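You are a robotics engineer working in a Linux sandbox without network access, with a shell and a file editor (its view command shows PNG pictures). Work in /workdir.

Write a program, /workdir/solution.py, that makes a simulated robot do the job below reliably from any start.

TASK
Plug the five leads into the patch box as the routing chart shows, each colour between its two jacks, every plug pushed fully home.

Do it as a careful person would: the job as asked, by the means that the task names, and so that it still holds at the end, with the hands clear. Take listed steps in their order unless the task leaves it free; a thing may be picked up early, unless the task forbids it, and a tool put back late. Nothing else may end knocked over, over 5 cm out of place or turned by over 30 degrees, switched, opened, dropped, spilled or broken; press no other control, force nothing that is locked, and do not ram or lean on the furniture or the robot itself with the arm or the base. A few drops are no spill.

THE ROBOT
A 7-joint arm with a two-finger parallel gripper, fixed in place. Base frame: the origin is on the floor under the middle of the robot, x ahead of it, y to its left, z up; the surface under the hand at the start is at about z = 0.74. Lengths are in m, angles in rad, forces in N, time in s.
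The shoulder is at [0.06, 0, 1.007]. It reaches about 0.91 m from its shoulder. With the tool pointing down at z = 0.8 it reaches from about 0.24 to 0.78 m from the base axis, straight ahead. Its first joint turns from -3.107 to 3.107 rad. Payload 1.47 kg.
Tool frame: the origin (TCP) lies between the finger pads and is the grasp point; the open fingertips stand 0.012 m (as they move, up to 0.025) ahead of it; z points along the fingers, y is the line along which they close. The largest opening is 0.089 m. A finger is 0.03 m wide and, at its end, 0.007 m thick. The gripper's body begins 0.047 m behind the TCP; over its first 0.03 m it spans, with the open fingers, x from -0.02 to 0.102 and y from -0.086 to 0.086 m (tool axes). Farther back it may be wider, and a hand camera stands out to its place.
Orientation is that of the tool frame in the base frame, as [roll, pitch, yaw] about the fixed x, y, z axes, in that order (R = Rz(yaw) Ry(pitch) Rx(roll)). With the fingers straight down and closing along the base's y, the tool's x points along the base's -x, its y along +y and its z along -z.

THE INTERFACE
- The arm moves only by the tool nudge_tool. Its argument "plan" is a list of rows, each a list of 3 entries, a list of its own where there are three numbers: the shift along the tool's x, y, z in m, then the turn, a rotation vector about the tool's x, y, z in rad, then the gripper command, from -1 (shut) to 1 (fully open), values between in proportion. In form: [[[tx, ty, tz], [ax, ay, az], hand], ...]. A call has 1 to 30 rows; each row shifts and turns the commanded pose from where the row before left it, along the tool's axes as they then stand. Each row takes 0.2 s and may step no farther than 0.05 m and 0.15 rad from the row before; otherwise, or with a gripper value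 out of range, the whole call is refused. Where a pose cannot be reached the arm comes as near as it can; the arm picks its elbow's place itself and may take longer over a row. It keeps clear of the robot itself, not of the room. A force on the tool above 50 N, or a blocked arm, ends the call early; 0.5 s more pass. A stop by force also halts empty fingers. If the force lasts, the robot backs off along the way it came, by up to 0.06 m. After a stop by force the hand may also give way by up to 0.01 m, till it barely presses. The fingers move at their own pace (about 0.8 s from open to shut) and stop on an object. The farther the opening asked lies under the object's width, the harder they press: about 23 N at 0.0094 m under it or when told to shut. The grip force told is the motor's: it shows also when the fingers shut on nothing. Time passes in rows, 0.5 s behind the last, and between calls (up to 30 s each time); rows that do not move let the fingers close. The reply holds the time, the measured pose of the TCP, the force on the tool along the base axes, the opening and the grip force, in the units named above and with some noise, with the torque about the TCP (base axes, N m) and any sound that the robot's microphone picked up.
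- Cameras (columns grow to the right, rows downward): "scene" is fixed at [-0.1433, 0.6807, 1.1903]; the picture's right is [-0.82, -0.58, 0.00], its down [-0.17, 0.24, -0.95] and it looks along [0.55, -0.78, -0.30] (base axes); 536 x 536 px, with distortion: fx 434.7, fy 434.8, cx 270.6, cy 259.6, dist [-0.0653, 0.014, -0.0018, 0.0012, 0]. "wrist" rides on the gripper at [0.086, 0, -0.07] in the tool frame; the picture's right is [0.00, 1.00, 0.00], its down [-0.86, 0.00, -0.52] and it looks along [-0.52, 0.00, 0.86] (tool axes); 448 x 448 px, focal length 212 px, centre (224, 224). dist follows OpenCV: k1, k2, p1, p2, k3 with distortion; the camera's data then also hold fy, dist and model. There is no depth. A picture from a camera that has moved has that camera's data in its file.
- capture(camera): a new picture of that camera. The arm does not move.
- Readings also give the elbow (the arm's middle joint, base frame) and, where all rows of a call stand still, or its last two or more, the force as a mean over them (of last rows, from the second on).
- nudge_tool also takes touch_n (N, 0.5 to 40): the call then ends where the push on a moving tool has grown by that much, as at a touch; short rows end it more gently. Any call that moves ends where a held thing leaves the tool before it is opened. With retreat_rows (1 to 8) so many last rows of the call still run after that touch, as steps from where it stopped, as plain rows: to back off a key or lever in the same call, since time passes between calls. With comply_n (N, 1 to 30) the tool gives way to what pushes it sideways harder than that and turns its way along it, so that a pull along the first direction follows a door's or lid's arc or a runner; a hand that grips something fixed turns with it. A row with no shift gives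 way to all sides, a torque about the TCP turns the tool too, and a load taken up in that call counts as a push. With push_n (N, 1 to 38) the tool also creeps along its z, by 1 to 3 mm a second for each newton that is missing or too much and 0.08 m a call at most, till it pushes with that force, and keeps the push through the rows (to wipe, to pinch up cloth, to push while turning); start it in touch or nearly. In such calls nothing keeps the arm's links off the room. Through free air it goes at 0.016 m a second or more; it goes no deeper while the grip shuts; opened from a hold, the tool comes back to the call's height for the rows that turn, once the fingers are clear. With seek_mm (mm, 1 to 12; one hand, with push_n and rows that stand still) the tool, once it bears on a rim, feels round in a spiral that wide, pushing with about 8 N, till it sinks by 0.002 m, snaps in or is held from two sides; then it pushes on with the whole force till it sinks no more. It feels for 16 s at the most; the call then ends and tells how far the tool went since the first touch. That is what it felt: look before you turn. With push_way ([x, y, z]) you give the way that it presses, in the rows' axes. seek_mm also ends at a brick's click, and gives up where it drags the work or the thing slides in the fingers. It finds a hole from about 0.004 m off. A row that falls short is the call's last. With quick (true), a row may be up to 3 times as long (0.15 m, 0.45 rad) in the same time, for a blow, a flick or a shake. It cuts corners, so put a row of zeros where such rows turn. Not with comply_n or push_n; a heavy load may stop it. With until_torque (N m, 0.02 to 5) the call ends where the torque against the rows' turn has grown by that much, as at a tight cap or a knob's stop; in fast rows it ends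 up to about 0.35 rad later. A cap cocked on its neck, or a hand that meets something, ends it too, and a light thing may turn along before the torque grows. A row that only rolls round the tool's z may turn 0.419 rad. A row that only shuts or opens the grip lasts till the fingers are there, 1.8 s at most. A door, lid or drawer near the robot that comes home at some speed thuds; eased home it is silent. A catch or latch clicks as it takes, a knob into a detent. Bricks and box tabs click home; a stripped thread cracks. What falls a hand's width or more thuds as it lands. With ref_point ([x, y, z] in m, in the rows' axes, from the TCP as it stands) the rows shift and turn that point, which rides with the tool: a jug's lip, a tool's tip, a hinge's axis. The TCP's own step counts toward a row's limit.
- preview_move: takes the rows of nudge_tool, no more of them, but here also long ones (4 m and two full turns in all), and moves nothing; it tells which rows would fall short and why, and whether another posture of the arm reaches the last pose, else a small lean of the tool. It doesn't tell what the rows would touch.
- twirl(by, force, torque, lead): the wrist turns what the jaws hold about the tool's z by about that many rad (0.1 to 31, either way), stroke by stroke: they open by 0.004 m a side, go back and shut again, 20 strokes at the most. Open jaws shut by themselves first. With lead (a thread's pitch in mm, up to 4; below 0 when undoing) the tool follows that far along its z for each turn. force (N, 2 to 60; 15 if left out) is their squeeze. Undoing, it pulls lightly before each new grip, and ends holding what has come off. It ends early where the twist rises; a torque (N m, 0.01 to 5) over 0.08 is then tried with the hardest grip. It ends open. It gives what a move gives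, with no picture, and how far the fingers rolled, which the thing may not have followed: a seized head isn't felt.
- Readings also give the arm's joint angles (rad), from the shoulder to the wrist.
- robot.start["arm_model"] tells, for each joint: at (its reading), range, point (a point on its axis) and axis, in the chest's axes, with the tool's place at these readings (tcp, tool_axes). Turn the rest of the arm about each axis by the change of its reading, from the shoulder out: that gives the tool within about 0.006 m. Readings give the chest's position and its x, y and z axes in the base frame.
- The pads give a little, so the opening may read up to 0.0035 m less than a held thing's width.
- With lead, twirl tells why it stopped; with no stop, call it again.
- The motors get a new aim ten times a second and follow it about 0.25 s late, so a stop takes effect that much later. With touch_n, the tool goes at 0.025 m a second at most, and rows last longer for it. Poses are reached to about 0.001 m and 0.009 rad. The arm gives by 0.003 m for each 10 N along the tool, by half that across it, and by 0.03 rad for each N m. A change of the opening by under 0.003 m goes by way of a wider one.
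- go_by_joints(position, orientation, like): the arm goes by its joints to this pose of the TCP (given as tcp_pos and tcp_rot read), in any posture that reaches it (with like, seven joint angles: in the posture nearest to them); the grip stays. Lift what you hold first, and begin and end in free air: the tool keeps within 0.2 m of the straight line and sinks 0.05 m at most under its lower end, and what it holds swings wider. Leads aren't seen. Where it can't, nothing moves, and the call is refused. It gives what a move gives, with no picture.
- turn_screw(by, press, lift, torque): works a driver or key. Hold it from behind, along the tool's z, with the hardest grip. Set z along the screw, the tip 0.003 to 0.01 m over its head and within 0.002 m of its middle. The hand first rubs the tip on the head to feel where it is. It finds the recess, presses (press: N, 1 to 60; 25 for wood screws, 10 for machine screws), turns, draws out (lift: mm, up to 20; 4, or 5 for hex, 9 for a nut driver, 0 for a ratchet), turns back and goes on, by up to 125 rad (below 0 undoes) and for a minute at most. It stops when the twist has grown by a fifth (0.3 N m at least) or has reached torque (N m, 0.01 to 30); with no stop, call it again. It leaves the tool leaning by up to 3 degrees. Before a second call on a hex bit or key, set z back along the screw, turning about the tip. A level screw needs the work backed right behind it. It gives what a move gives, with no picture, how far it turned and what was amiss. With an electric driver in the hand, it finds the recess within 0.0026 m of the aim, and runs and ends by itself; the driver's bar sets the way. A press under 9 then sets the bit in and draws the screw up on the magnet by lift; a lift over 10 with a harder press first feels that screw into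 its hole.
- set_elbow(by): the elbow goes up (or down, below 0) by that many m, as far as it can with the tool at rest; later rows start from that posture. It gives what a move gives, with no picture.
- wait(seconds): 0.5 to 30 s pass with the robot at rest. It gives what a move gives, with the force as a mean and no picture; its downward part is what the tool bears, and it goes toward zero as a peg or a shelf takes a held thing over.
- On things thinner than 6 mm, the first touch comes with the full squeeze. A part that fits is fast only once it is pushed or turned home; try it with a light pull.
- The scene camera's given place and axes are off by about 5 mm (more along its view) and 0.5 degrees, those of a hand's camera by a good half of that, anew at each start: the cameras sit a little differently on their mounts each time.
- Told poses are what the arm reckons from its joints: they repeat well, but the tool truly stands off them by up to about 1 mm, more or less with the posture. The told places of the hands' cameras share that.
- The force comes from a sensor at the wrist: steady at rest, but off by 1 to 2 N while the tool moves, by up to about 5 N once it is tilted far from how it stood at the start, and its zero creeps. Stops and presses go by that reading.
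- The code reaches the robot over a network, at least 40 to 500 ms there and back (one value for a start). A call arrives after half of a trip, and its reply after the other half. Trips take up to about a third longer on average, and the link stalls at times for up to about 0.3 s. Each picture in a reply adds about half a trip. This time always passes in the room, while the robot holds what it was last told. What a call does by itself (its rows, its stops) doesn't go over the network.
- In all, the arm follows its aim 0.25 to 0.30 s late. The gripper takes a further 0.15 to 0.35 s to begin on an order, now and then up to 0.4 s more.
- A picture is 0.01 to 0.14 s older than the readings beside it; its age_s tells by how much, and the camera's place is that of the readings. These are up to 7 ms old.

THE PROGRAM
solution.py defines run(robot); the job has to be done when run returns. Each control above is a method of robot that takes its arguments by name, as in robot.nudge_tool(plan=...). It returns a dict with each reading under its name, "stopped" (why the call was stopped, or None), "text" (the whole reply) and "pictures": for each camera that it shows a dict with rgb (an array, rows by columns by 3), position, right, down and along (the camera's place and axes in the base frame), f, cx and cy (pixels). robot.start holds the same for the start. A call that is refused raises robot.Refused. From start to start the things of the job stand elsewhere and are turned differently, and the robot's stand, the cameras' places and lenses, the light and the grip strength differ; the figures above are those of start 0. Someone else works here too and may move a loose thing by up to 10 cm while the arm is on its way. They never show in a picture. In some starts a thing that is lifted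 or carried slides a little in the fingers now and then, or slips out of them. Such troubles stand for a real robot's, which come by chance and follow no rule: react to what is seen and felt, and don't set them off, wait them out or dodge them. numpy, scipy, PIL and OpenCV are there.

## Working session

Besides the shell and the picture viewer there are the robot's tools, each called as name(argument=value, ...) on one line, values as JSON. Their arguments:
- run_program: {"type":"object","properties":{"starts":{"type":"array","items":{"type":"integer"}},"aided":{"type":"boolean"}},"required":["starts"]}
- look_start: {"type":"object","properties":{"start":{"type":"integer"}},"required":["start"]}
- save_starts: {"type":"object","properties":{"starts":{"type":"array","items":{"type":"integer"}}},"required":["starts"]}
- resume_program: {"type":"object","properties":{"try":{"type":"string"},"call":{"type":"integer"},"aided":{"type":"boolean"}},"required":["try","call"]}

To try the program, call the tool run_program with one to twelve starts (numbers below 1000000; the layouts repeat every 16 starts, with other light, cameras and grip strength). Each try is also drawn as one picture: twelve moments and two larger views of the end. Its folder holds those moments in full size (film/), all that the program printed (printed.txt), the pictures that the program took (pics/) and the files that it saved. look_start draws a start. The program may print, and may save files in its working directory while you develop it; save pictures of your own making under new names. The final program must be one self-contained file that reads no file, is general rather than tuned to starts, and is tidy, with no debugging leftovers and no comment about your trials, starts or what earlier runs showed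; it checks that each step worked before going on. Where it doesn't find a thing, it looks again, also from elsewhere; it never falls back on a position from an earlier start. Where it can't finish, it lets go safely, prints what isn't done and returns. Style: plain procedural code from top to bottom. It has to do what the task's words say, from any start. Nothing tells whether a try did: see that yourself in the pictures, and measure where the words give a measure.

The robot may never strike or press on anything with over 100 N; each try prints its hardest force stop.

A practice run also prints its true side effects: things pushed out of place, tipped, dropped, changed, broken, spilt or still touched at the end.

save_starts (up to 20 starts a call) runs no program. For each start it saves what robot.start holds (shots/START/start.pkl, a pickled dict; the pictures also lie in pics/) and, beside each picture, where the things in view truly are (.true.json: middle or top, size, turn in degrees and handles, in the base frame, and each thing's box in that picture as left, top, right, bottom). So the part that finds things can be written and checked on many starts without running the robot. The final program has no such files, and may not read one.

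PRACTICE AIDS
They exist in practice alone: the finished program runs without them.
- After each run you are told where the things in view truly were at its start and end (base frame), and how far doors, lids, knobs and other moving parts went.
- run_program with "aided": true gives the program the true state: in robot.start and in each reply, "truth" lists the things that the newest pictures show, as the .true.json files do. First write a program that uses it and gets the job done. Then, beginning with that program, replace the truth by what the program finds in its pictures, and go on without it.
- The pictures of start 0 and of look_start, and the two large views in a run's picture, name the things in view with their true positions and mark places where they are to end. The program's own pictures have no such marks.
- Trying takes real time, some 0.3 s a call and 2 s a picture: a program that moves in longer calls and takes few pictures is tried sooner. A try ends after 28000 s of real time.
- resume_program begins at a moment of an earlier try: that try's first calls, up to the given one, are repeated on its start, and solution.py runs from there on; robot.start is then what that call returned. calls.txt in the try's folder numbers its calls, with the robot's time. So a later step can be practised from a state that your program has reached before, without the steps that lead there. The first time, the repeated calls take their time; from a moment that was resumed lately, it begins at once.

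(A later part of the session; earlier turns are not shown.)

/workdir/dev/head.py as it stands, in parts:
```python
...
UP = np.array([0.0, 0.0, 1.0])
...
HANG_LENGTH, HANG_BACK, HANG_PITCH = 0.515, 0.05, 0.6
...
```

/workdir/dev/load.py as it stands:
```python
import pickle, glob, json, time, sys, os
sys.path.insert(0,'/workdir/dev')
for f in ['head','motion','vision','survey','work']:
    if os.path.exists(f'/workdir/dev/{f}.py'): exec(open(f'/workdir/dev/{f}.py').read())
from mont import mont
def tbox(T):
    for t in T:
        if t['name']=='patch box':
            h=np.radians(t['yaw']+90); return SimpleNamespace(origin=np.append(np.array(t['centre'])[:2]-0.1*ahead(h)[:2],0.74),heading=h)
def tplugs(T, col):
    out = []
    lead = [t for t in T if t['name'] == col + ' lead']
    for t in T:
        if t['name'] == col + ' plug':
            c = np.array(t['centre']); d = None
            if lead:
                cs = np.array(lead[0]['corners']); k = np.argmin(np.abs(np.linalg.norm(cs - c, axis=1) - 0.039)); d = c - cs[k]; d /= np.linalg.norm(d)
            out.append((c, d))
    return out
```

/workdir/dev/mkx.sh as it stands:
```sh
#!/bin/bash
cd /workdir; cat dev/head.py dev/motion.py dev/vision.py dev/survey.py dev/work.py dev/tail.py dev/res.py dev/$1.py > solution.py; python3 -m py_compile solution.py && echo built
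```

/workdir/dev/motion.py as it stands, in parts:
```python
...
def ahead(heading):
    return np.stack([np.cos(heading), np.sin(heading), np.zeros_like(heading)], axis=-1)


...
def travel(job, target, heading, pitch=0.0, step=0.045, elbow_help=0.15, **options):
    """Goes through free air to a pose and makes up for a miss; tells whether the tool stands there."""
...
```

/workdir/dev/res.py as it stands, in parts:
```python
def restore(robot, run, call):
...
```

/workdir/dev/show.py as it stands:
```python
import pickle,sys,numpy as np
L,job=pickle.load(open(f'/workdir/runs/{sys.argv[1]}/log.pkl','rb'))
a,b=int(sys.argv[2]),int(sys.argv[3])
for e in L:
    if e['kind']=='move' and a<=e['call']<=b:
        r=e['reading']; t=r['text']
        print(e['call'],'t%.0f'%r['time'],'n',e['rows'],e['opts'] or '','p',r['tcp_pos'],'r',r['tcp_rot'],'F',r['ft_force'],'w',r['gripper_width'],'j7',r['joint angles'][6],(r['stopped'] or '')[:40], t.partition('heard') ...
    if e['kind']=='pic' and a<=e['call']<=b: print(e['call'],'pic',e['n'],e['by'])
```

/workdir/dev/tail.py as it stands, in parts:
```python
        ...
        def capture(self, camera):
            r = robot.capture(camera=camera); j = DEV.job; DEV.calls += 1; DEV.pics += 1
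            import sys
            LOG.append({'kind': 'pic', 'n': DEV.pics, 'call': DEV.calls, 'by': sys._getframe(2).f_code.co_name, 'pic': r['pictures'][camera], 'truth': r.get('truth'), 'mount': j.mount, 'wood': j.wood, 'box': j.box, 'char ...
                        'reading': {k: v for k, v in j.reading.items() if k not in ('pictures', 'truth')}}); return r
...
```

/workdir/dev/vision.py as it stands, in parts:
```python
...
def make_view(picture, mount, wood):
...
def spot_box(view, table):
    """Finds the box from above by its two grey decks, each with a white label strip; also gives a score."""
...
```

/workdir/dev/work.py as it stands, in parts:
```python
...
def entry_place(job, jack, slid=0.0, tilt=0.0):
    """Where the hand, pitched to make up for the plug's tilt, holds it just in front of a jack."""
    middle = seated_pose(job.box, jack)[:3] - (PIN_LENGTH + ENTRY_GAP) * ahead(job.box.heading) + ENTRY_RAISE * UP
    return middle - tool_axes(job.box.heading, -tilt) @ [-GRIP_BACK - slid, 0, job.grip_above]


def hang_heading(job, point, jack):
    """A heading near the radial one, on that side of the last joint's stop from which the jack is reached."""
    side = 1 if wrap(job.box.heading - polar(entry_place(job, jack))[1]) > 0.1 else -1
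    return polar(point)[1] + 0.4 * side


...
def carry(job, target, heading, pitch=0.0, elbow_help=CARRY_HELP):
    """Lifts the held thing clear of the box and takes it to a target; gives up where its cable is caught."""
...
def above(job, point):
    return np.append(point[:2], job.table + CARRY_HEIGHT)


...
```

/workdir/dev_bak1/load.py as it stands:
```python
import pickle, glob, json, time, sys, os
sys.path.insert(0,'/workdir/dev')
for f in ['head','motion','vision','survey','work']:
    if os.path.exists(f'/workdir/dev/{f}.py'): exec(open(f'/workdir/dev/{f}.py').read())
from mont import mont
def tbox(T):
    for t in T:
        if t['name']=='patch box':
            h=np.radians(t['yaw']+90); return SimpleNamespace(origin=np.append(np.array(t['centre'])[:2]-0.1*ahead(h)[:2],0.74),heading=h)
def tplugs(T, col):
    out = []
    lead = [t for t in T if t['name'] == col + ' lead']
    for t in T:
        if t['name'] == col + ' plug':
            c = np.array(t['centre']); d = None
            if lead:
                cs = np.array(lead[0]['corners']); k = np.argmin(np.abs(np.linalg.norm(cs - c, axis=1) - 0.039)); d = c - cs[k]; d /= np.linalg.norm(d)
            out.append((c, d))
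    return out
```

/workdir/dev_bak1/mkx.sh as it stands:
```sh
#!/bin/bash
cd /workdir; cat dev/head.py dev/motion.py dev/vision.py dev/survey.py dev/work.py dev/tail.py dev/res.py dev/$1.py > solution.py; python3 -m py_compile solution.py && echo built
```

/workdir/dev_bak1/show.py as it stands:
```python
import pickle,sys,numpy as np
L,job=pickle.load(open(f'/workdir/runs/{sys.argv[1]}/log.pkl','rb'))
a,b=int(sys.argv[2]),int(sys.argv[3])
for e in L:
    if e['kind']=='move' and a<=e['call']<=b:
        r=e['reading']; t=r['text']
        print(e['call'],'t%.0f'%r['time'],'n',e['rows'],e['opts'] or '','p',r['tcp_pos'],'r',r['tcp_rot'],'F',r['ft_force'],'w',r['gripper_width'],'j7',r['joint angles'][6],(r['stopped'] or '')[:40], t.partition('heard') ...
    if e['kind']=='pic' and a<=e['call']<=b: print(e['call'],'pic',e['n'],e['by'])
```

```bash
cd /workdir; python3 dev/show.py 020_start280 60 66 | cut -c1-170; sed -n '60,68p' runs/020_start280/calls.txt; cat > dev/x1.py <<'E'
def _run(robot):
    job = restore(robot, '020_start280', 65)
    for i in range(22):
        r = robot.capture(camera='scene')
        print(r['time'], [t['centre'] for t in r['truth'] if t['name'] == 'yellow plug' and t['centre'][2] < 1.1])
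        if i in (9, 15): robot.wait(seconds=3)
E
dev/mkx.sh x1
```

```text
60 pic 19 do_step
61 t98 n 5 {'touch_n': 7} p [0.4015, -0.3205, 0.8968] r [-3.136, -0.007, -1.719] F [0.0, 0.0, 0.0] w 0.0127 j7 0.96  
62 t115 n 30 {'touch_n': 7} p [0.4028, -0.3236, 1.2936] r [3.021, 0.554, 1.763] F [0.2, 0.2, -0.1] w 0.0127 j7 -2.354  
63 t116 n 3 {'touch_n': 7} p [0.403, -0.3239, 1.3151] r [-3.141, 0.597, 1.988] F [0.1, 0.0, -0.1] w 0.0127 j7 -2.548  
64 t118 n 3 {'touch_n': 7} p [0.4031, -0.3211, 1.3159] r [3.14, 0.597, 1.986] F [0.0, 0.2, 0.0] w 0.0127 j7 -2.541  
65 t124 n 27  p [0.344, 0.1686, 1.3171] r [3.136, 0.597, -3.002] F [-0.3, 0.2, -0.2] w 0.0127 j7 -2.808  
66 t125 n 3  p [0.3441, 0.1686, 1.316] r [-3.138, 0.602, -3.007] F [-0.3, 0.2, -0.1] w 0.0127 j7 -2.8  
60 92.1 s capture
61 98.0 s nudge_tool
62 114.6 s nudge_tool
63 116.2 s nudge_tool
64 117.5 s nudge_tool
65 123.5 s nudge_tool
66 124.8 s nudge_tool
67 127.0 s nudge_tool
68 129.8 s nudge_tool
built
```

resume_program(try="020_start280", call=65, aided=true)

```text
start 280: the program ran to its end; ended at 124 s after 1 calls; force stops 0; side effects: pb yellow lead a is still touched; picture: runs/021_start280/film.png
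truly, at the start (base frame, m): blue lead middle [0.496, -0.472, 0.742]; blue plug middle [0.472, -0.33, 0.746], turned -7.0 degrees; blue plug middle [0.512, -0.329, 0.746], turned -4.0 degrees; orange lead middle [0.221, -0.48, 0.742]; orange plug middle [0.216, -0.337, 0.746], turned 179.0 degrees; orange plug middle [0.255, -0.341, 0.746], turned -151.0 degrees; green lead middle [0.621, -0.435, 0.742]; green plug middle [0.643, -0.293, 0.746], turned -24.0 degrees; green plug middle [0.682, -0.305, 0.746], turned 172.0 degrees; red lead middle [0.34, -0.498, 0.742]; red plug middle [0.317, -0.356, 0.746], turned -5.0 degrees; red plug middle [0.357, -0.358, 0.746], turned -174.0 degrees; yellow lead middle [0.418, -0.463, 0.742]; yellow plug middle [0.398, -0.321, 0.746], turned -175.0 degrees; yellow plug middle [0.438, -0.321, 0.746], turned -80.0 degrees; patch box middle [0.434, -0.059, 0.792], turned -113.0 degrees
truly, at the end (base frame, m): blue lead middle [0.496, -0.472, 0.742]; blue plug middle [0.473, -0.33, 0.746], turned 1.0 degrees; orange lead middle [0.221, -0.48, 0.742]; orange plug middle [0.255, -0.341, 0.746], turned -151.0 degrees; green lead middle [0.621, -0.435, 0.742]; green plug middle [0.643, -0.293, 0.746], turned -24.0 degrees; green plug middle [0.682, -0.305, 0.746], turned 172.0 degrees; red lead middle [0.34, -0.498, 0.742]; red plug middle [0.317, -0.356, 0.747], turned -8.0 degrees; red plug middle [0.357, -0.358, 0.747], turned -172.0 degrees; yellow lead middle [0.312, 0.153, 1.087]; yellow plug middle [0.367, 0.171, 1.308], turned -163.0 degrees; yellow plug middle [0.319, 0.121, 0.845], turned -165.0 degrees
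CRASH
```

```bash
cd /workdir; tail -3 runs/021_start280/out.txt; sed -i "s/print(r\['time'\], /print(r.get('time'), /" dev/x1.py; dev/mkx.sh x1
```

```text
    print(r['time'], [t['centre'] for t in r['truth'] if t['name'] == 'yellow plug' and t['centre'][2] < 1.1])
          ~^^^^^^^^
KeyError: 'time'
built
```

resume_program(try="020_start280", call=65, aided=true)

```text
start 280: the program ran to its end; ended at 134 s after 24 calls; force stops 0; side effects: pb yellow lead a is still touched; picture: runs/022_start280/film.png
truly, at the start (base frame, m): blue lead middle [0.496, -0.472, 0.742]; blue plug middle [0.472, -0.33, 0.746], turned -7.0 degrees; blue plug middle [0.512, -0.329, 0.746], turned -4.0 degrees; orange lead middle [0.221, -0.48, 0.742]; orange plug middle [0.216, -0.337, 0.746], turned 179.0 degrees; orange plug middle [0.255, -0.341, 0.746], turned -151.0 degrees; green lead middle [0.621, -0.435, 0.742]; green plug middle [0.643, -0.293, 0.746], turned -24.0 degrees; green plug middle [0.682, -0.305, 0.746], turned 172.0 degrees; red lead middle [0.34, -0.498, 0.742]; red plug middle [0.317, -0.356, 0.746], turned -5.0 degrees; red plug middle [0.357, -0.358, 0.746], turned -174.0 degrees; yellow lead middle [0.418, -0.463, 0.742]; yellow plug middle [0.398, -0.321, 0.746], turned -175.0 degrees; yellow plug middle [0.438, -0.321, 0.746], turned -80.0 degrees; patch box middle [0.434, -0.059, 0.792], turned -113.0 degrees
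truly, at the end (base frame, m): blue lead middle [0.496, -0.472, 0.742]; blue plug middle [0.473, -0.33, 0.746], turned 1.0 degrees; orange lead middle [0.221, -0.48, 0.742]; orange plug middle [0.255, -0.341, 0.746], turned -151.0 degrees; green lead middle [0.621, -0.435, 0.742]; green plug middle [0.643, -0.293, 0.746], turned -24.0 degrees; green plug middle [0.682, -0.305, 0.746], turned 172.0 degrees; red lead middle [0.34, -0.498, 0.742]; red plug middle [0.317, -0.356, 0.747], turned -8.0 degrees; red plug middle [0.357, -0.358, 0.747], turned -172.0 degrees; yellow lead middle [0.311, 0.152, 1.087]; yellow plug middle [0.367, 0.171, 1.308], turned -163.0 degrees; yellow plug middle [0.316, 0.117, 0.846], turned -164.0 degrees
None [[0.306, 0.185, 0.844]]
None [[0.323, 0.096, 0.849]]
None [[0.327, 0.063, 0.857]]
None [[0.318, 0.09, 0.85]]
None [[0.303, 0.155, 0.843]]
None [[0.29, 0.226, 0.848]]
None [[0.286, 0.257, 0.855]]
None [[0.294, 0.234, 0.85]]
None [[0.309, 0.167, 0.843]]
None [[0.323, 0.098, 0.849]]
None [[0.316, 0.125, 0.845]]
None [[0.322, 0.091, 0.851]]
None [[0.319, 0.094, 0.85]]
None [[0.31, 0.133, 0.845]]
None [[0.297, 0.191, 0.844]]
None [[0.292, 0.226, 0.848]]
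None [[0.296, 0.2, 0.845]]
None [[0.294, 0.215, 0.847]]
None [[0.299, 0.197, 0.845]]
None [[0.308, 0.161, 0.843]]
None [[0.318, 0.118, 0.846]]
None [[0.319, 0.109, 0.847]]
```

```bash
cd /workdir; cat > dev/t5.py <<'E'
exec(open('/workdir/dev/load.py').read())
for run in sorted(glob.glob('/workdir/runs/020*'))[:8]:
    L,job=pickle.load(open(run+'/log.pkl','rb')); out=[]
    tb=[tbox(e['truth']) for e in L if e['kind']=='pic' and tbox(e['truth'])][0]
    P=[e for e in L if e['kind']=='pic' and e['by']=='map_room']
    for e in P[::max(1,len(P)//7)]:
        v=make_view(e['pic'],e['mount'],e['wood']); t=time.process_time(); b,s=spot_box(v,e['table']); t=time.process_time()-t
        out.append('%d:%.2f %.0fmm %.0f°'%(len(e['filled']),s,1e3*np.linalg.norm((b.origin-tb.origin)[:2]),np.degrees(b.heading-tb.heading)))
    print(run[-3:],' | '.join(out),'%.1fs'%t)
E
python3 dev/t5.py
cat > dev/x1.py <<'E'
def _run(robot):
    job = restore(robot, '020_start280', 65); job.opening = 0.0
    pose = np.array([0.285, 0.115, 0.7472, 1.3489, 0.0]); jack = (0, 5)
    tip = np.append(pose[:2], job.table) + 0.045 * ahead(pose[3])
    over = tip + HANG_BACK * ahead(hang_heading(job, tip, jack)) + HANG_LENGTH * UP
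    for place, step in ((over + 0.06 * UP, 0.025), (over + 0.015 * UP, 0.012), (over - 0.012 * UP, 0.001), (over - 0.1 * (ahead(pose[3]) + UP), 0.018)):
        travel(job, place, hang_heading(job, place, jack), HANG_PITCH, step)
        r = robot.capture(camera='scene')
        print([t['centre'] for t in r['truth'] if t['name'] == 'yellow plug' and t['centre'][2] < 1.1])
    carry(job, above(job, entry_place(job, jack)), job.box.heading)
    r = robot.capture(camera='scene')
    print([t['centre'] for t in r['truth'] if t['name'] == 'yellow plug'])
E
dev/mkx.sh x1
```

```text
272 0:0.85 3mm -1° | 2:0.84 3mm -1° | 2:0.84 3mm -1° | 3:0.84 3mm -1° | 4:0.82 3mm -1° | 6:0.85 3mm -1° | 6:0.83 3mm -1° | 6:0.81 3mm -1° | 7:0.81 3mm -1° | 8:0.79 3mm -1° | 9:0.79 3mm -1° | 9:0.79 3mm -1° 0.8s
273 0:0.86 5mm 1° | 0:0.88 5mm 1° | 0:0.85 5mm 1° | 3:0.83 8mm 1° | 8:0.79 8mm 1° | 8:0.79 5mm 1° | 8:0.82 5mm 1° | 8:0.82 5mm 1° | 8:0.82 5mm 1° 0.9s
275 0:0.78 4mm -1° | 2:0.76 4mm -1° | 3:0.78 4mm -1° | 5:0.72 4mm -1° | 7:0.71 4mm -1° | 8:0.70 4mm -1° | 9:0.68 4mm -1° 1.0s
276 0:0.85 2mm -1° | 1:0.81 8mm 1° | 2:0.83 8mm 1° | 4:0.86 8mm 1° | 4:0.83 8mm 1° | 4:0.83 8mm 1° | 8:0.75 8mm 1° 1.0s
277 0:0.89 2mm 1° | 2:0.87 2mm 1° | 3:0.88 2mm 1° | 4:0.88 2mm 1° | 5:0.87 2mm 1° | 5:0.86 2mm 1° | 6:0.86 2mm 1° | 8:0.84 5mm 1° | 8:0.83 2mm 1° | 8:0.84 2mm 1° 0.9s
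279 0:0.85 3mm 1° | 3:0.83 3mm 1° | 3:0.83 3mm 1° | 6:0.84 3mm 1° | 8:0.79 3mm 1° | 8:0.77 3mm 1° | 8:0.78 7mm 1° | 7:0.80 3mm 1° 1.1s
280 0:0.88 6mm 1° | 1:0.88 6mm 1° | 0:0.88 6mm 1° | 3:0.87 6mm 1° | 8:0.80 6mm 1° | 9:0.68 6mm 1° | 9:0.68 6mm 1° | 9:0.72 6mm 1° | 9:0.71 6mm 1° 1.1s
282 0:0.88 4mm 0° | 2:0.81 4mm 0° | 3:0.81 4mm 0° | 6:0.77 4mm 0° | 6:0.79 4mm 0° | 8:0.77 4mm 0° | 8:0.77 4mm 0° 1.0s
built
```

resume_program(try="020_start280", call=65, aided=true)

```text
start 280: the program ran to its end; ended at 151 s after 11 calls; force stops 0; side effects: pb yellow lead a is still touched; pb yellow lead is still touched; picture: runs/023_start280/film.png
truly, at the start (base frame, m): blue lead middle [0.496, -0.472, 0.742]; blue plug middle [0.472, -0.33, 0.746], turned -7.0 degrees; blue plug middle [0.512, -0.329, 0.746], turned -4.0 degrees; orange lead middle [0.221, -0.48, 0.742]; orange plug middle [0.216, -0.337, 0.746], turned 179.0 degrees; orange plug middle [0.255, -0.341, 0.746], turned -151.0 degrees; green lead middle [0.621, -0.435, 0.742]; green plug middle [0.643, -0.293, 0.746], turned -24.0 degrees; green plug middle [0.682, -0.305, 0.746], turned 172.0 degrees; red lead middle [0.34, -0.498, 0.742]; red plug middle [0.317, -0.356, 0.746], turned -5.0 degrees; red plug middle [0.357, -0.358, 0.746], turned -174.0 degrees; yellow lead middle [0.418, -0.463, 0.742]; yellow plug middle [0.398, -0.321, 0.746], turned -175.0 degrees; yellow plug middle [0.438, -0.321, 0.746], turned -80.0 degrees; patch box middle [0.434, -0.059, 0.792], turned -113.0 degrees
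truly, at the end (base frame, m): blue lead middle [0.496, -0.472, 0.742]; orange lead middle [0.221, -0.48, 0.742]; orange plug middle [0.216, -0.337, 0.746], turned 179.0 degrees; orange plug middle [0.255, -0.341, 0.746], turned -151.0 degrees; green lead middle [0.621, -0.435, 0.742]; green plug middle [0.643, -0.293, 0.746], turned -24.0 degrees; green plug middle [0.682, -0.305, 0.746], turned 172.0 degrees; red lead middle [0.34, -0.498, 0.742]; red plug middle [0.317, -0.356, 0.747], turned -8.0 degrees; red plug middle [0.357, -0.358, 0.747], turned -172.0 degrees; yellow lead middle [0.184, 0.006, 0.805]; yellow plug middle [0.255, -0.088, 0.875], turned -119.0 degrees; yellow plug middle [0.276, 0.128, 0.747], turned -24.0 degrees; patch box middle [0.434, -0.059, 0.792], turned -113.0 degrees
[[0.307, 0.179, 0.842]]
[[0.298, 0.187, 0.797]]
[[0.306, 0.154, 0.78]]
[[0.289, 0.12, 0.75]]
[[0.255, -0.088, 0.875], [0.276, 0.128, 0.747]]
```

```bash
cd /workdir && ls dev && wc -l dev/*.py && cat dev/mk.sh dev/mkx.sh && cat dev/head.py dev/motion.py
```

```text
ba1.py
base0.py
brief.py
col.py
consts.py
depth.py
ed.py
entrypics.py
faults.py
final.py
geo.py
head.py
inhand.py
land.py
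load.py
mk.sh
mkx.sh
mont.py
motion.py
moved.py
near.py
pics.py
prof.py
reach.py
res.py
show.py
survey.py
sym.py
t1.py
t2.py
t3.py
t4.py
t5.py
tail.py
tail_survey.py
vision.py
work.py
work_old.py.txt
x1.py
   28 dev/ba1.py
   50 dev/base0.py
   30 dev/brief.py
   25 dev/col.py
   15 dev/consts.py
   15 dev/depth.py
    7 dev/ed.py
   10 dev/entrypics.py
   27 dev/faults.py
   15 dev/final.py
   33 dev/geo.py
   68 dev/head.py
   24 dev/inhand.py
   12 dev/land.py
   19 dev/load.py
   15 dev/mont.py
  200 dev/motion.py
   14 dev/moved.py
   17 dev/near.py
    9 dev/pics.py
   31 dev/prof.py
   16 dev/reach.py
   10 dev/res.py
    8 dev/show.py
  149 dev/survey.py
   14 dev/sym.py
   24 dev/t1.py
   34 dev/t2.py
   29 dev/t3.py
   14 dev/t4.py
    9 dev/t5.py
   41 dev/tail.py
   24 dev/tail_survey.py
  374 dev/vision.py
  462 dev/work.py
   12 dev/x1.py
 1884 total
#!/bin/bash
cd /workdir; cat dev/head.py dev/motion.py dev/vision.py dev/survey.py dev/work.py dev/tail.py > solution.py; python3 -m py_compile solution.py && echo built
#!/bin/bash
cd /workdir; cat dev/head.py dev/motion.py dev/vision.py dev/survey.py dev/work.py dev/tail.py dev/res.py dev/$1.py > solution.py; python3 -m py_compile solution.py && echo built
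"""Plugs the five leads into the patch box as the routing chart shows.

The robot finds the desk, the box and the chart with its wrist camera. It then takes the leads one
by one: it lifts a lead clear by one plug, lays the other plug down beside the box, pushes the held
plug into its lower jack, and fetches the laid plug for the upper jack.
"""
from types import SimpleNamespace

import cv2
import numpy as np
from scipy.optimize import least_squares
from scipy.spatial.transform import Rotation

# The robot. The hand is a set of balls (x, y, z, radius) in the tool frame.
UP = np.array([0.0, 0.0, 1.0])
SHOULDER = np.array([0.06, 0.0, 1.007])
WRIST_REACH, WRIST_BACK, WRIST_UP, LEAST_RADIUS = 0.635, 0.076, 0.247, 0.2
FULL_OPENING, PLUG_OPENING = 0.089, 0.022
FINGERTIP, CAMERA_BACK, FINGER_ROW = 0.0252, 0.086, 246
FINGER_BALLS = np.array([[-0.01, 0.003, 0.019, 0.006], [0.01, 0.003, 0.019, 0.006],
                         [0, 0.005, -0.002, 0.015], [0, 0.02, -0.03, 0.017]])
BODY_BALLS = np.array([[0, -0.045, -0.065, 0.022], [0, 0.045, -0.065, 0.022], [0, 0, -0.075, 0.03],
                       [0, -0.02, -0.11, 0.048], [0, 0.02, -0.11, 0.048], [0.086, 0, -0.075, 0.022],
                       [0, 0, -0.18, 0.05], [0, 0, -0.26, 0.06]])
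STAND_FRONT, STAND_HALF_WIDTH = 0.16, 0.2
MOUNT_DOUBT = np.array([0.003, 0.003, 0.008, 0.006, 0.006, 0.006])

# The desk: its rough height and the part of the room that is searched.
ROUGH_TABLE = 0.74
AREA_X, AREA_Y = (0.10, 0.95), (-0.65, 0.65)
SEARCH_PLACES = np.array([(0.29, -0.22), (0.45, -0.22), (0.61, -0.22), (0.52, 0.05), (0.32, 0.05), (0.3, 0.3), (0.52, 0.33)])

# Colours, as shifts of (log red/green, log blue/green) from the wood's.
COLOURS = ("red", "orange", "yellow", "green", "blue")
TINTS = {"red": (0.58, 0.18), "orange": (0.34, -0.25), "yellow": (0.0, -0.52), "green": (-0.54, -0.19),
         "blue": (-0.38, 0.64), "grey": (-0.13, 0.18)}
TINT_FLOOR = {"blue": 0.58}

# The patch box. A jack is (tier, column): tier 0 is the lower one, column 0 the leftmost.
BOX_HALF_WIDTH, BOX_DEPTH, JACK_PITCH = 0.178, 0.2, 0.048
TIER_FRONT, TIER_TOP, JACK_HEIGHT = (0.0, 0.08), (0.052, 0.104), (0.026, 0.078)
BOX_BLOCKS = [((front, -BOX_HALF_WIDTH, 0), (BOX_DEPTH, BOX_HALF_WIDTH, top)) for front, top in zip(TIER_FRONT, TIER_TOP)]
JACKS = [(tier, column) for tier in (0, 1) for column in range(7)]
NUT_CELL = 0.0004

# The chart: its sheet's corners, clockwise from the top left, and its dots as shares of the sheet.
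SHEET = np.array([[0.057, 0.21, 0.279], [0.057, -0.21, 0.279], [-0.062, -0.21, 0.071], [-0.062, 0.21, 0.071]])
DOT_ROWS, DOT_COLUMNS = (0.764, 0.324), 0.095 + 0.135 * np.arange(7)
CHART_BLOCKS = [((-0.09, -0.16, 0), (0.09, 0.16, 0.01)), ((-0.06, -0.16, 0), (0.09, 0.16, 0.08))] + [
    ((-0.065 + 0.02 * k, -0.21, 0.068 + 0.035 * k), (-0.035 + 0.02 * k, 0.21, 0.105 + 0.035 * k)) for k in range(6)]

# A lead. A plug's pose is (x, y, z of its barrel's middle, heading, rise).
BARREL_LENGTH, BARREL_RADIUS, TIP_AHEAD, PIN_LENGTH, CABLE_RADIUS = 0.034, 0.0065, 0.053, 0.030, 0.002
CABLE_SPAN, TAUT_SPAN, LOOP_REACH = 0.32, 0.4, 0.185
HANG_LENGTH, HANG_BACK, HANG_PITCH = 0.515, 0.05, 0.6
GRIP_BACK, GRIP_ABOVE = 0.002, 0.0197
PLUG_WIDTHS, CABLE_WIDTHS = (0.0095, 0.0145), (0.001, 0.0145)
PLUG_SCORE, SEATED_SCORE = 0.45, 0.55
HELD_ENDS, HELD_STRETCH = np.array([-0.02, 0.0167]), 0.031

# Handling.
ENTRY_GAP, ENTRY_RAISE, CARRY_HEIGHT, CARRY_HELP, ROOM_CELL = 0.012, 0.0007, 0.155, 0.6, 0.005
MOST_SLIDE, MOST_TILT, MOST_GAP, MOST_MISSES, MOST_SETBACKS = 0.012, 0.3, 0.0025, 3, 12
SNAG_FORCE, HOME_FORCE, JAM_FORCE, PUSH_STIFFNESS = 7, 16, 20, 1900


class Stuck(Exception):
    """The job cannot go on."""


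# ---------------------------------------------------------------- geometry

def wrap(angle):
    return (angle + np.pi) % (2 * np.pi) - np.pi


def ahead(heading):
    return np.stack([np.cos(heading), np.sin(heading), np.zeros_like(heading)], axis=-1)


def polar(point):
    x, y = point[..., 0] - SHOULDER[0], point[..., 1] - SHOULDER[1]
    return np.hypot(x, y), np.arctan2(y, x)


def frame_axes(thing):
    """Columns: into the thing, to its left, up."""
    return np.column_stack([ahead(thing.heading), ahead(thing.heading + np.pi / 2), UP])


def from_frame(thing, local):
    return thing.origin + np.asarray(local) @ frame_axes(thing).T


def to_frame(thing, points):
    return (points - thing.origin) @ frame_axes(thing)


def block_gap(thing, blocks, points):
    """The distance of each point from the nearest of a thing's blocks."""
    local = to_frame(thing, points)
    return np.min([np.linalg.norm(local - np.clip(local, low, high), axis=-1) for low, high in blocks], axis=0)


def tool_axes(heading, pitch=0.0):
    """Fingers down, the camera looking along heading; pitch swings the fingers forward."""
    return Rotation.from_euler("ZY", [heading, -pitch]).as_matrix() @ np.diag([-1.0, 1.0, -1.0])


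def farthest(height):
    """How far from the first joint's axis the upright tool reaches at a height."""
    return WRIST_BACK + np.sqrt(max(WRIST_REACH ** 2 - (height + WRIST_UP - SHOULDER[2]) ** 2, 0.02))


def within_reach(point):
    radius, bearing = polar(point)
    return point + (np.clip(radius, LEAST_RADIUS, farthest(point[2])) - radius) * ahead(bearing)


def clearance(job, pos, axes):
    """The gap that the hand would leave to the box, the chart and the wall."""
    finger = FINGER_BALLS + [0, max(job.opening, 2 * BARREL_RADIUS) / 2, 0, 0]
    balls = np.vstack([finger, finger * [1, -1, 1, 1], BODY_BALLS])
    centres = pos + balls[:, :3] @ axes.T
    gaps = [centres[:, 1] - job.wall]
    gaps += [block_gap(thing, blocks, centres) for thing, blocks in ((job.box, BOX_BLOCKS), (job.chart, CHART_BLOCKS)) if thing]
    return float(np.min(np.array(gaps) - balls[:, 3]))


# ---------------------------------------------------------------- moving

def measured(job):
    return np.array(job.reading["tcp_pos"]), Rotation.from_euler("xyz", job.reading["tcp_rot"]).as_matrix()


def force(job):
    return np.array(job.reading["ft_force"])


def wound_heading(job):
    """The tool's heading, counting the whole turn that the last joint may have made."""
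    guess = np.pi + polar(job.pos)[1] - job.reading["joint angles"][6]
    return guess + wrap(np.arctan2(-job.axes[0, 1], job.axes[1, 1]) - guess)


def winding(job, target, heading, elbow_help):
    """The same heading, give or take a whole turn, such that the last joint gets there with so much help."""
    bearing, start = polar(target)[1], wound_heading(job)
    nearest = start + wrap(heading - start)
    return nearest if abs(nearest - bearing - np.pi) < np.pi + elbow_help else bearing + (heading - bearing) % (2 * np.pi)


def send(job, poses, **options):
    """Runs the tool through (position, axes) poses; tells whether it got through them all."""
    hand = float(np.clip(2 * job.opening / FULL_OPENING - 1, -1, 1))
    for first in range(0, len(poses), 30):
        plan = []
        for pos, axes in poses[first:first + 30]:
            turn = Rotation.from_matrix(job.axes.T @ axes).as_rotvec()
            plan.append([(job.axes.T @ (pos - job.pos)).tolist(), turn.tolist(), hand])
            job.pos, job.axes = pos, axes
        job.reading = job.robot.nudge_tool(plan=plan, **options)
        job.snaps += "snap" in job.reading["text"].partition("heard")[2]
        if job.reading["stopped"] or "out of reach" in job.reading["text"]:
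            job.pos, job.axes = measured(job)
            return False
    return True


def slide(job, target, step=0.03, **options):
    """Moves the tool along a straight line without turning it; a touch leaves its aim on that line."""
    start, axes, way = job.pos, job.axes, target - job.pos
    rows = int(np.linalg.norm(way) / step) + 1
    arrived = send(job, [(start + way * (i + 1) / rows, axes) for i in range(rows)], **options)
    if "on the row's line" in (job.reading["stopped"] or ""):
        job.pos, job.axes = start + way * ((job.pos - start) @ way) / (way @ way), axes
    return arrived


def ease(job):
    """Takes the pressure off by aiming at where the tool stands."""
    send(job, [measured(job)])


def feel(job, target, step):
    """Slides toward a target, but only till the tool bears on something; tells whether it got there."""
    way, free = (target - job.pos) / np.linalg.norm(target - job.pos), force(job)
    for _ in range(4):
        if slide(job, target, step, touch_n=4):
            return True
        slide(job, job.pos + 0.002 * way)
        if (free - force(job)) @ way > 3:
            break
    ease(job)
    return False


def set_opening(job, opening):
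    job.opening = opening
    send(job, [(job.pos, job.axes)])


def off_aim(job):
    """How far the tool is from its aim, in multiples of what the arm usually misses it by."""
    pos, axes = measured(job)
    return max(np.linalg.norm(pos - job.pos) / 0.0014, Rotation.from_matrix(axes.T @ job.axes).magnitude() / 0.014)


def arc(start, target, headings, pitch, step):
    """Poses that swing round the robot's base from a (position, axes) pose, easing in and out."""
    (r0, a0), (r1, a1) = polar(start[0]), polar(target)
    leans = [Rotation.from_matrix(axes @ tool_axes(heading).T).as_rotvec()
             for axes, heading in zip((start[1], tool_axes(headings[1], pitch)), headings)]
    length = np.linalg.norm([r1 - r0, max(r0, r1) * (a1 - a0), target[2] - start[0][2]])
    rows = int(max(length / step, (abs(headings[1] - headings[0]) + np.linalg.norm(leans[1] - leans[0])) / 0.14)) + 1
    speeds = np.r_[0.5, np.ones(rows - 1), 0.5, 0.1]
    poses = []
    for t in np.cumsum(speeds) / speeds.sum():
        pos = SHOULDER + (r0 + t * (r1 - r0)) * ahead(a0 + t * (a1 - a0))
        pos[2] = start[0][2] + t * (target[2] - start[0][2])
        lean = Rotation.from_rotvec(leans[0] + t * (leans[1] - leans[0])).as_matrix()
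        poses.append((pos, lean @ tool_axes(headings[0] + t * (headings[1] - headings[0]))))
    return poses


def free_way(job, target, headings, pitch, step):
    """Poses to a target, by a higher way where the direct one comes near something; None if there is none."""
    (first, last), start = headings, (job.pos, job.axes)
    margin = min(0.02, clearance(job, *start) - 0.002, clearance(job, target, tool_axes(last, pitch)) - 0.002)
    ways = [arc(start, target, headings, pitch, step)]
    for height in job.table + np.array([0.17, 0.24, 0.34]):
        over_start, over_end = (within_reach(np.append(end[:2], max(end[2], height))) for end in (job.pos, target))
        rise = arc(start, over_start, (first, first), 0.0, step)
        cross = arc(rise[-1], over_end, headings, 0.0, step)
        ways.append(rise + cross + arc(cross[-1], target, (last, last), pitch, step))
    return next((poses for poses in ways if all(clearance(job, *pose) > margin for pose in poses)), None)


def travel(job, target, heading, pitch=0.0, step=0.045, elbow_help=0.15, **options):
    """Goes through free air to a pose and makes up for a miss; tells whether the tool stands there."""
    for _ in range(3):
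        if off_aim(job) > 1:
            job.pos, job.axes = measured(job)
        poses = free_way(job, target, (wound_heading(job), winding(job, target, heading, elbow_help)), pitch, step)
        if not poses:
            return False
        arrived = send(job, poses, **options)
        if job.reading["stopped"] or arrived and off_aim(job) <= 1:
            return arrived
    return np.linalg.norm(measured(job)[0] - target) < 0.004


def unwind(job):
    """Brings a swung or wound-up arm back to its plain posture, high above the desk."""
    joints, bearing = job.reading["joint angles"], polar(job.pos)[1]
    if abs(joints[0] - bearing) < 1.2 and -1.2 < joints[2] < 0.35:
        return
    place = np.array([0.38, max(job.wall + 0.42, 0.0), job.table + 0.45])
    rise = within_reach(np.append(job.pos[:2], place[2]))
    heading, bearing = wound_heading(job), polar(place)[1]
    travel(job, rise, polar(rise)[1] + np.clip(heading - polar(job.pos)[1], 0.5, 2 * np.pi - 0.5))
    if job.pos[2] > place[2] - 0.1:
        try:
            job.reading = job.robot.go_by_joints(position=place.tolist(), like=[bearing, -0.4, 0, 1.8, 0, 1.75, 2.4],
                                                 orientation=Rotation.from_matrix(tool_axes(bearing + 0.7)).as_euler("xyz").tolist())
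        except job.robot.Refused:
            return
        job.pos, job.axes = measured(job)
```

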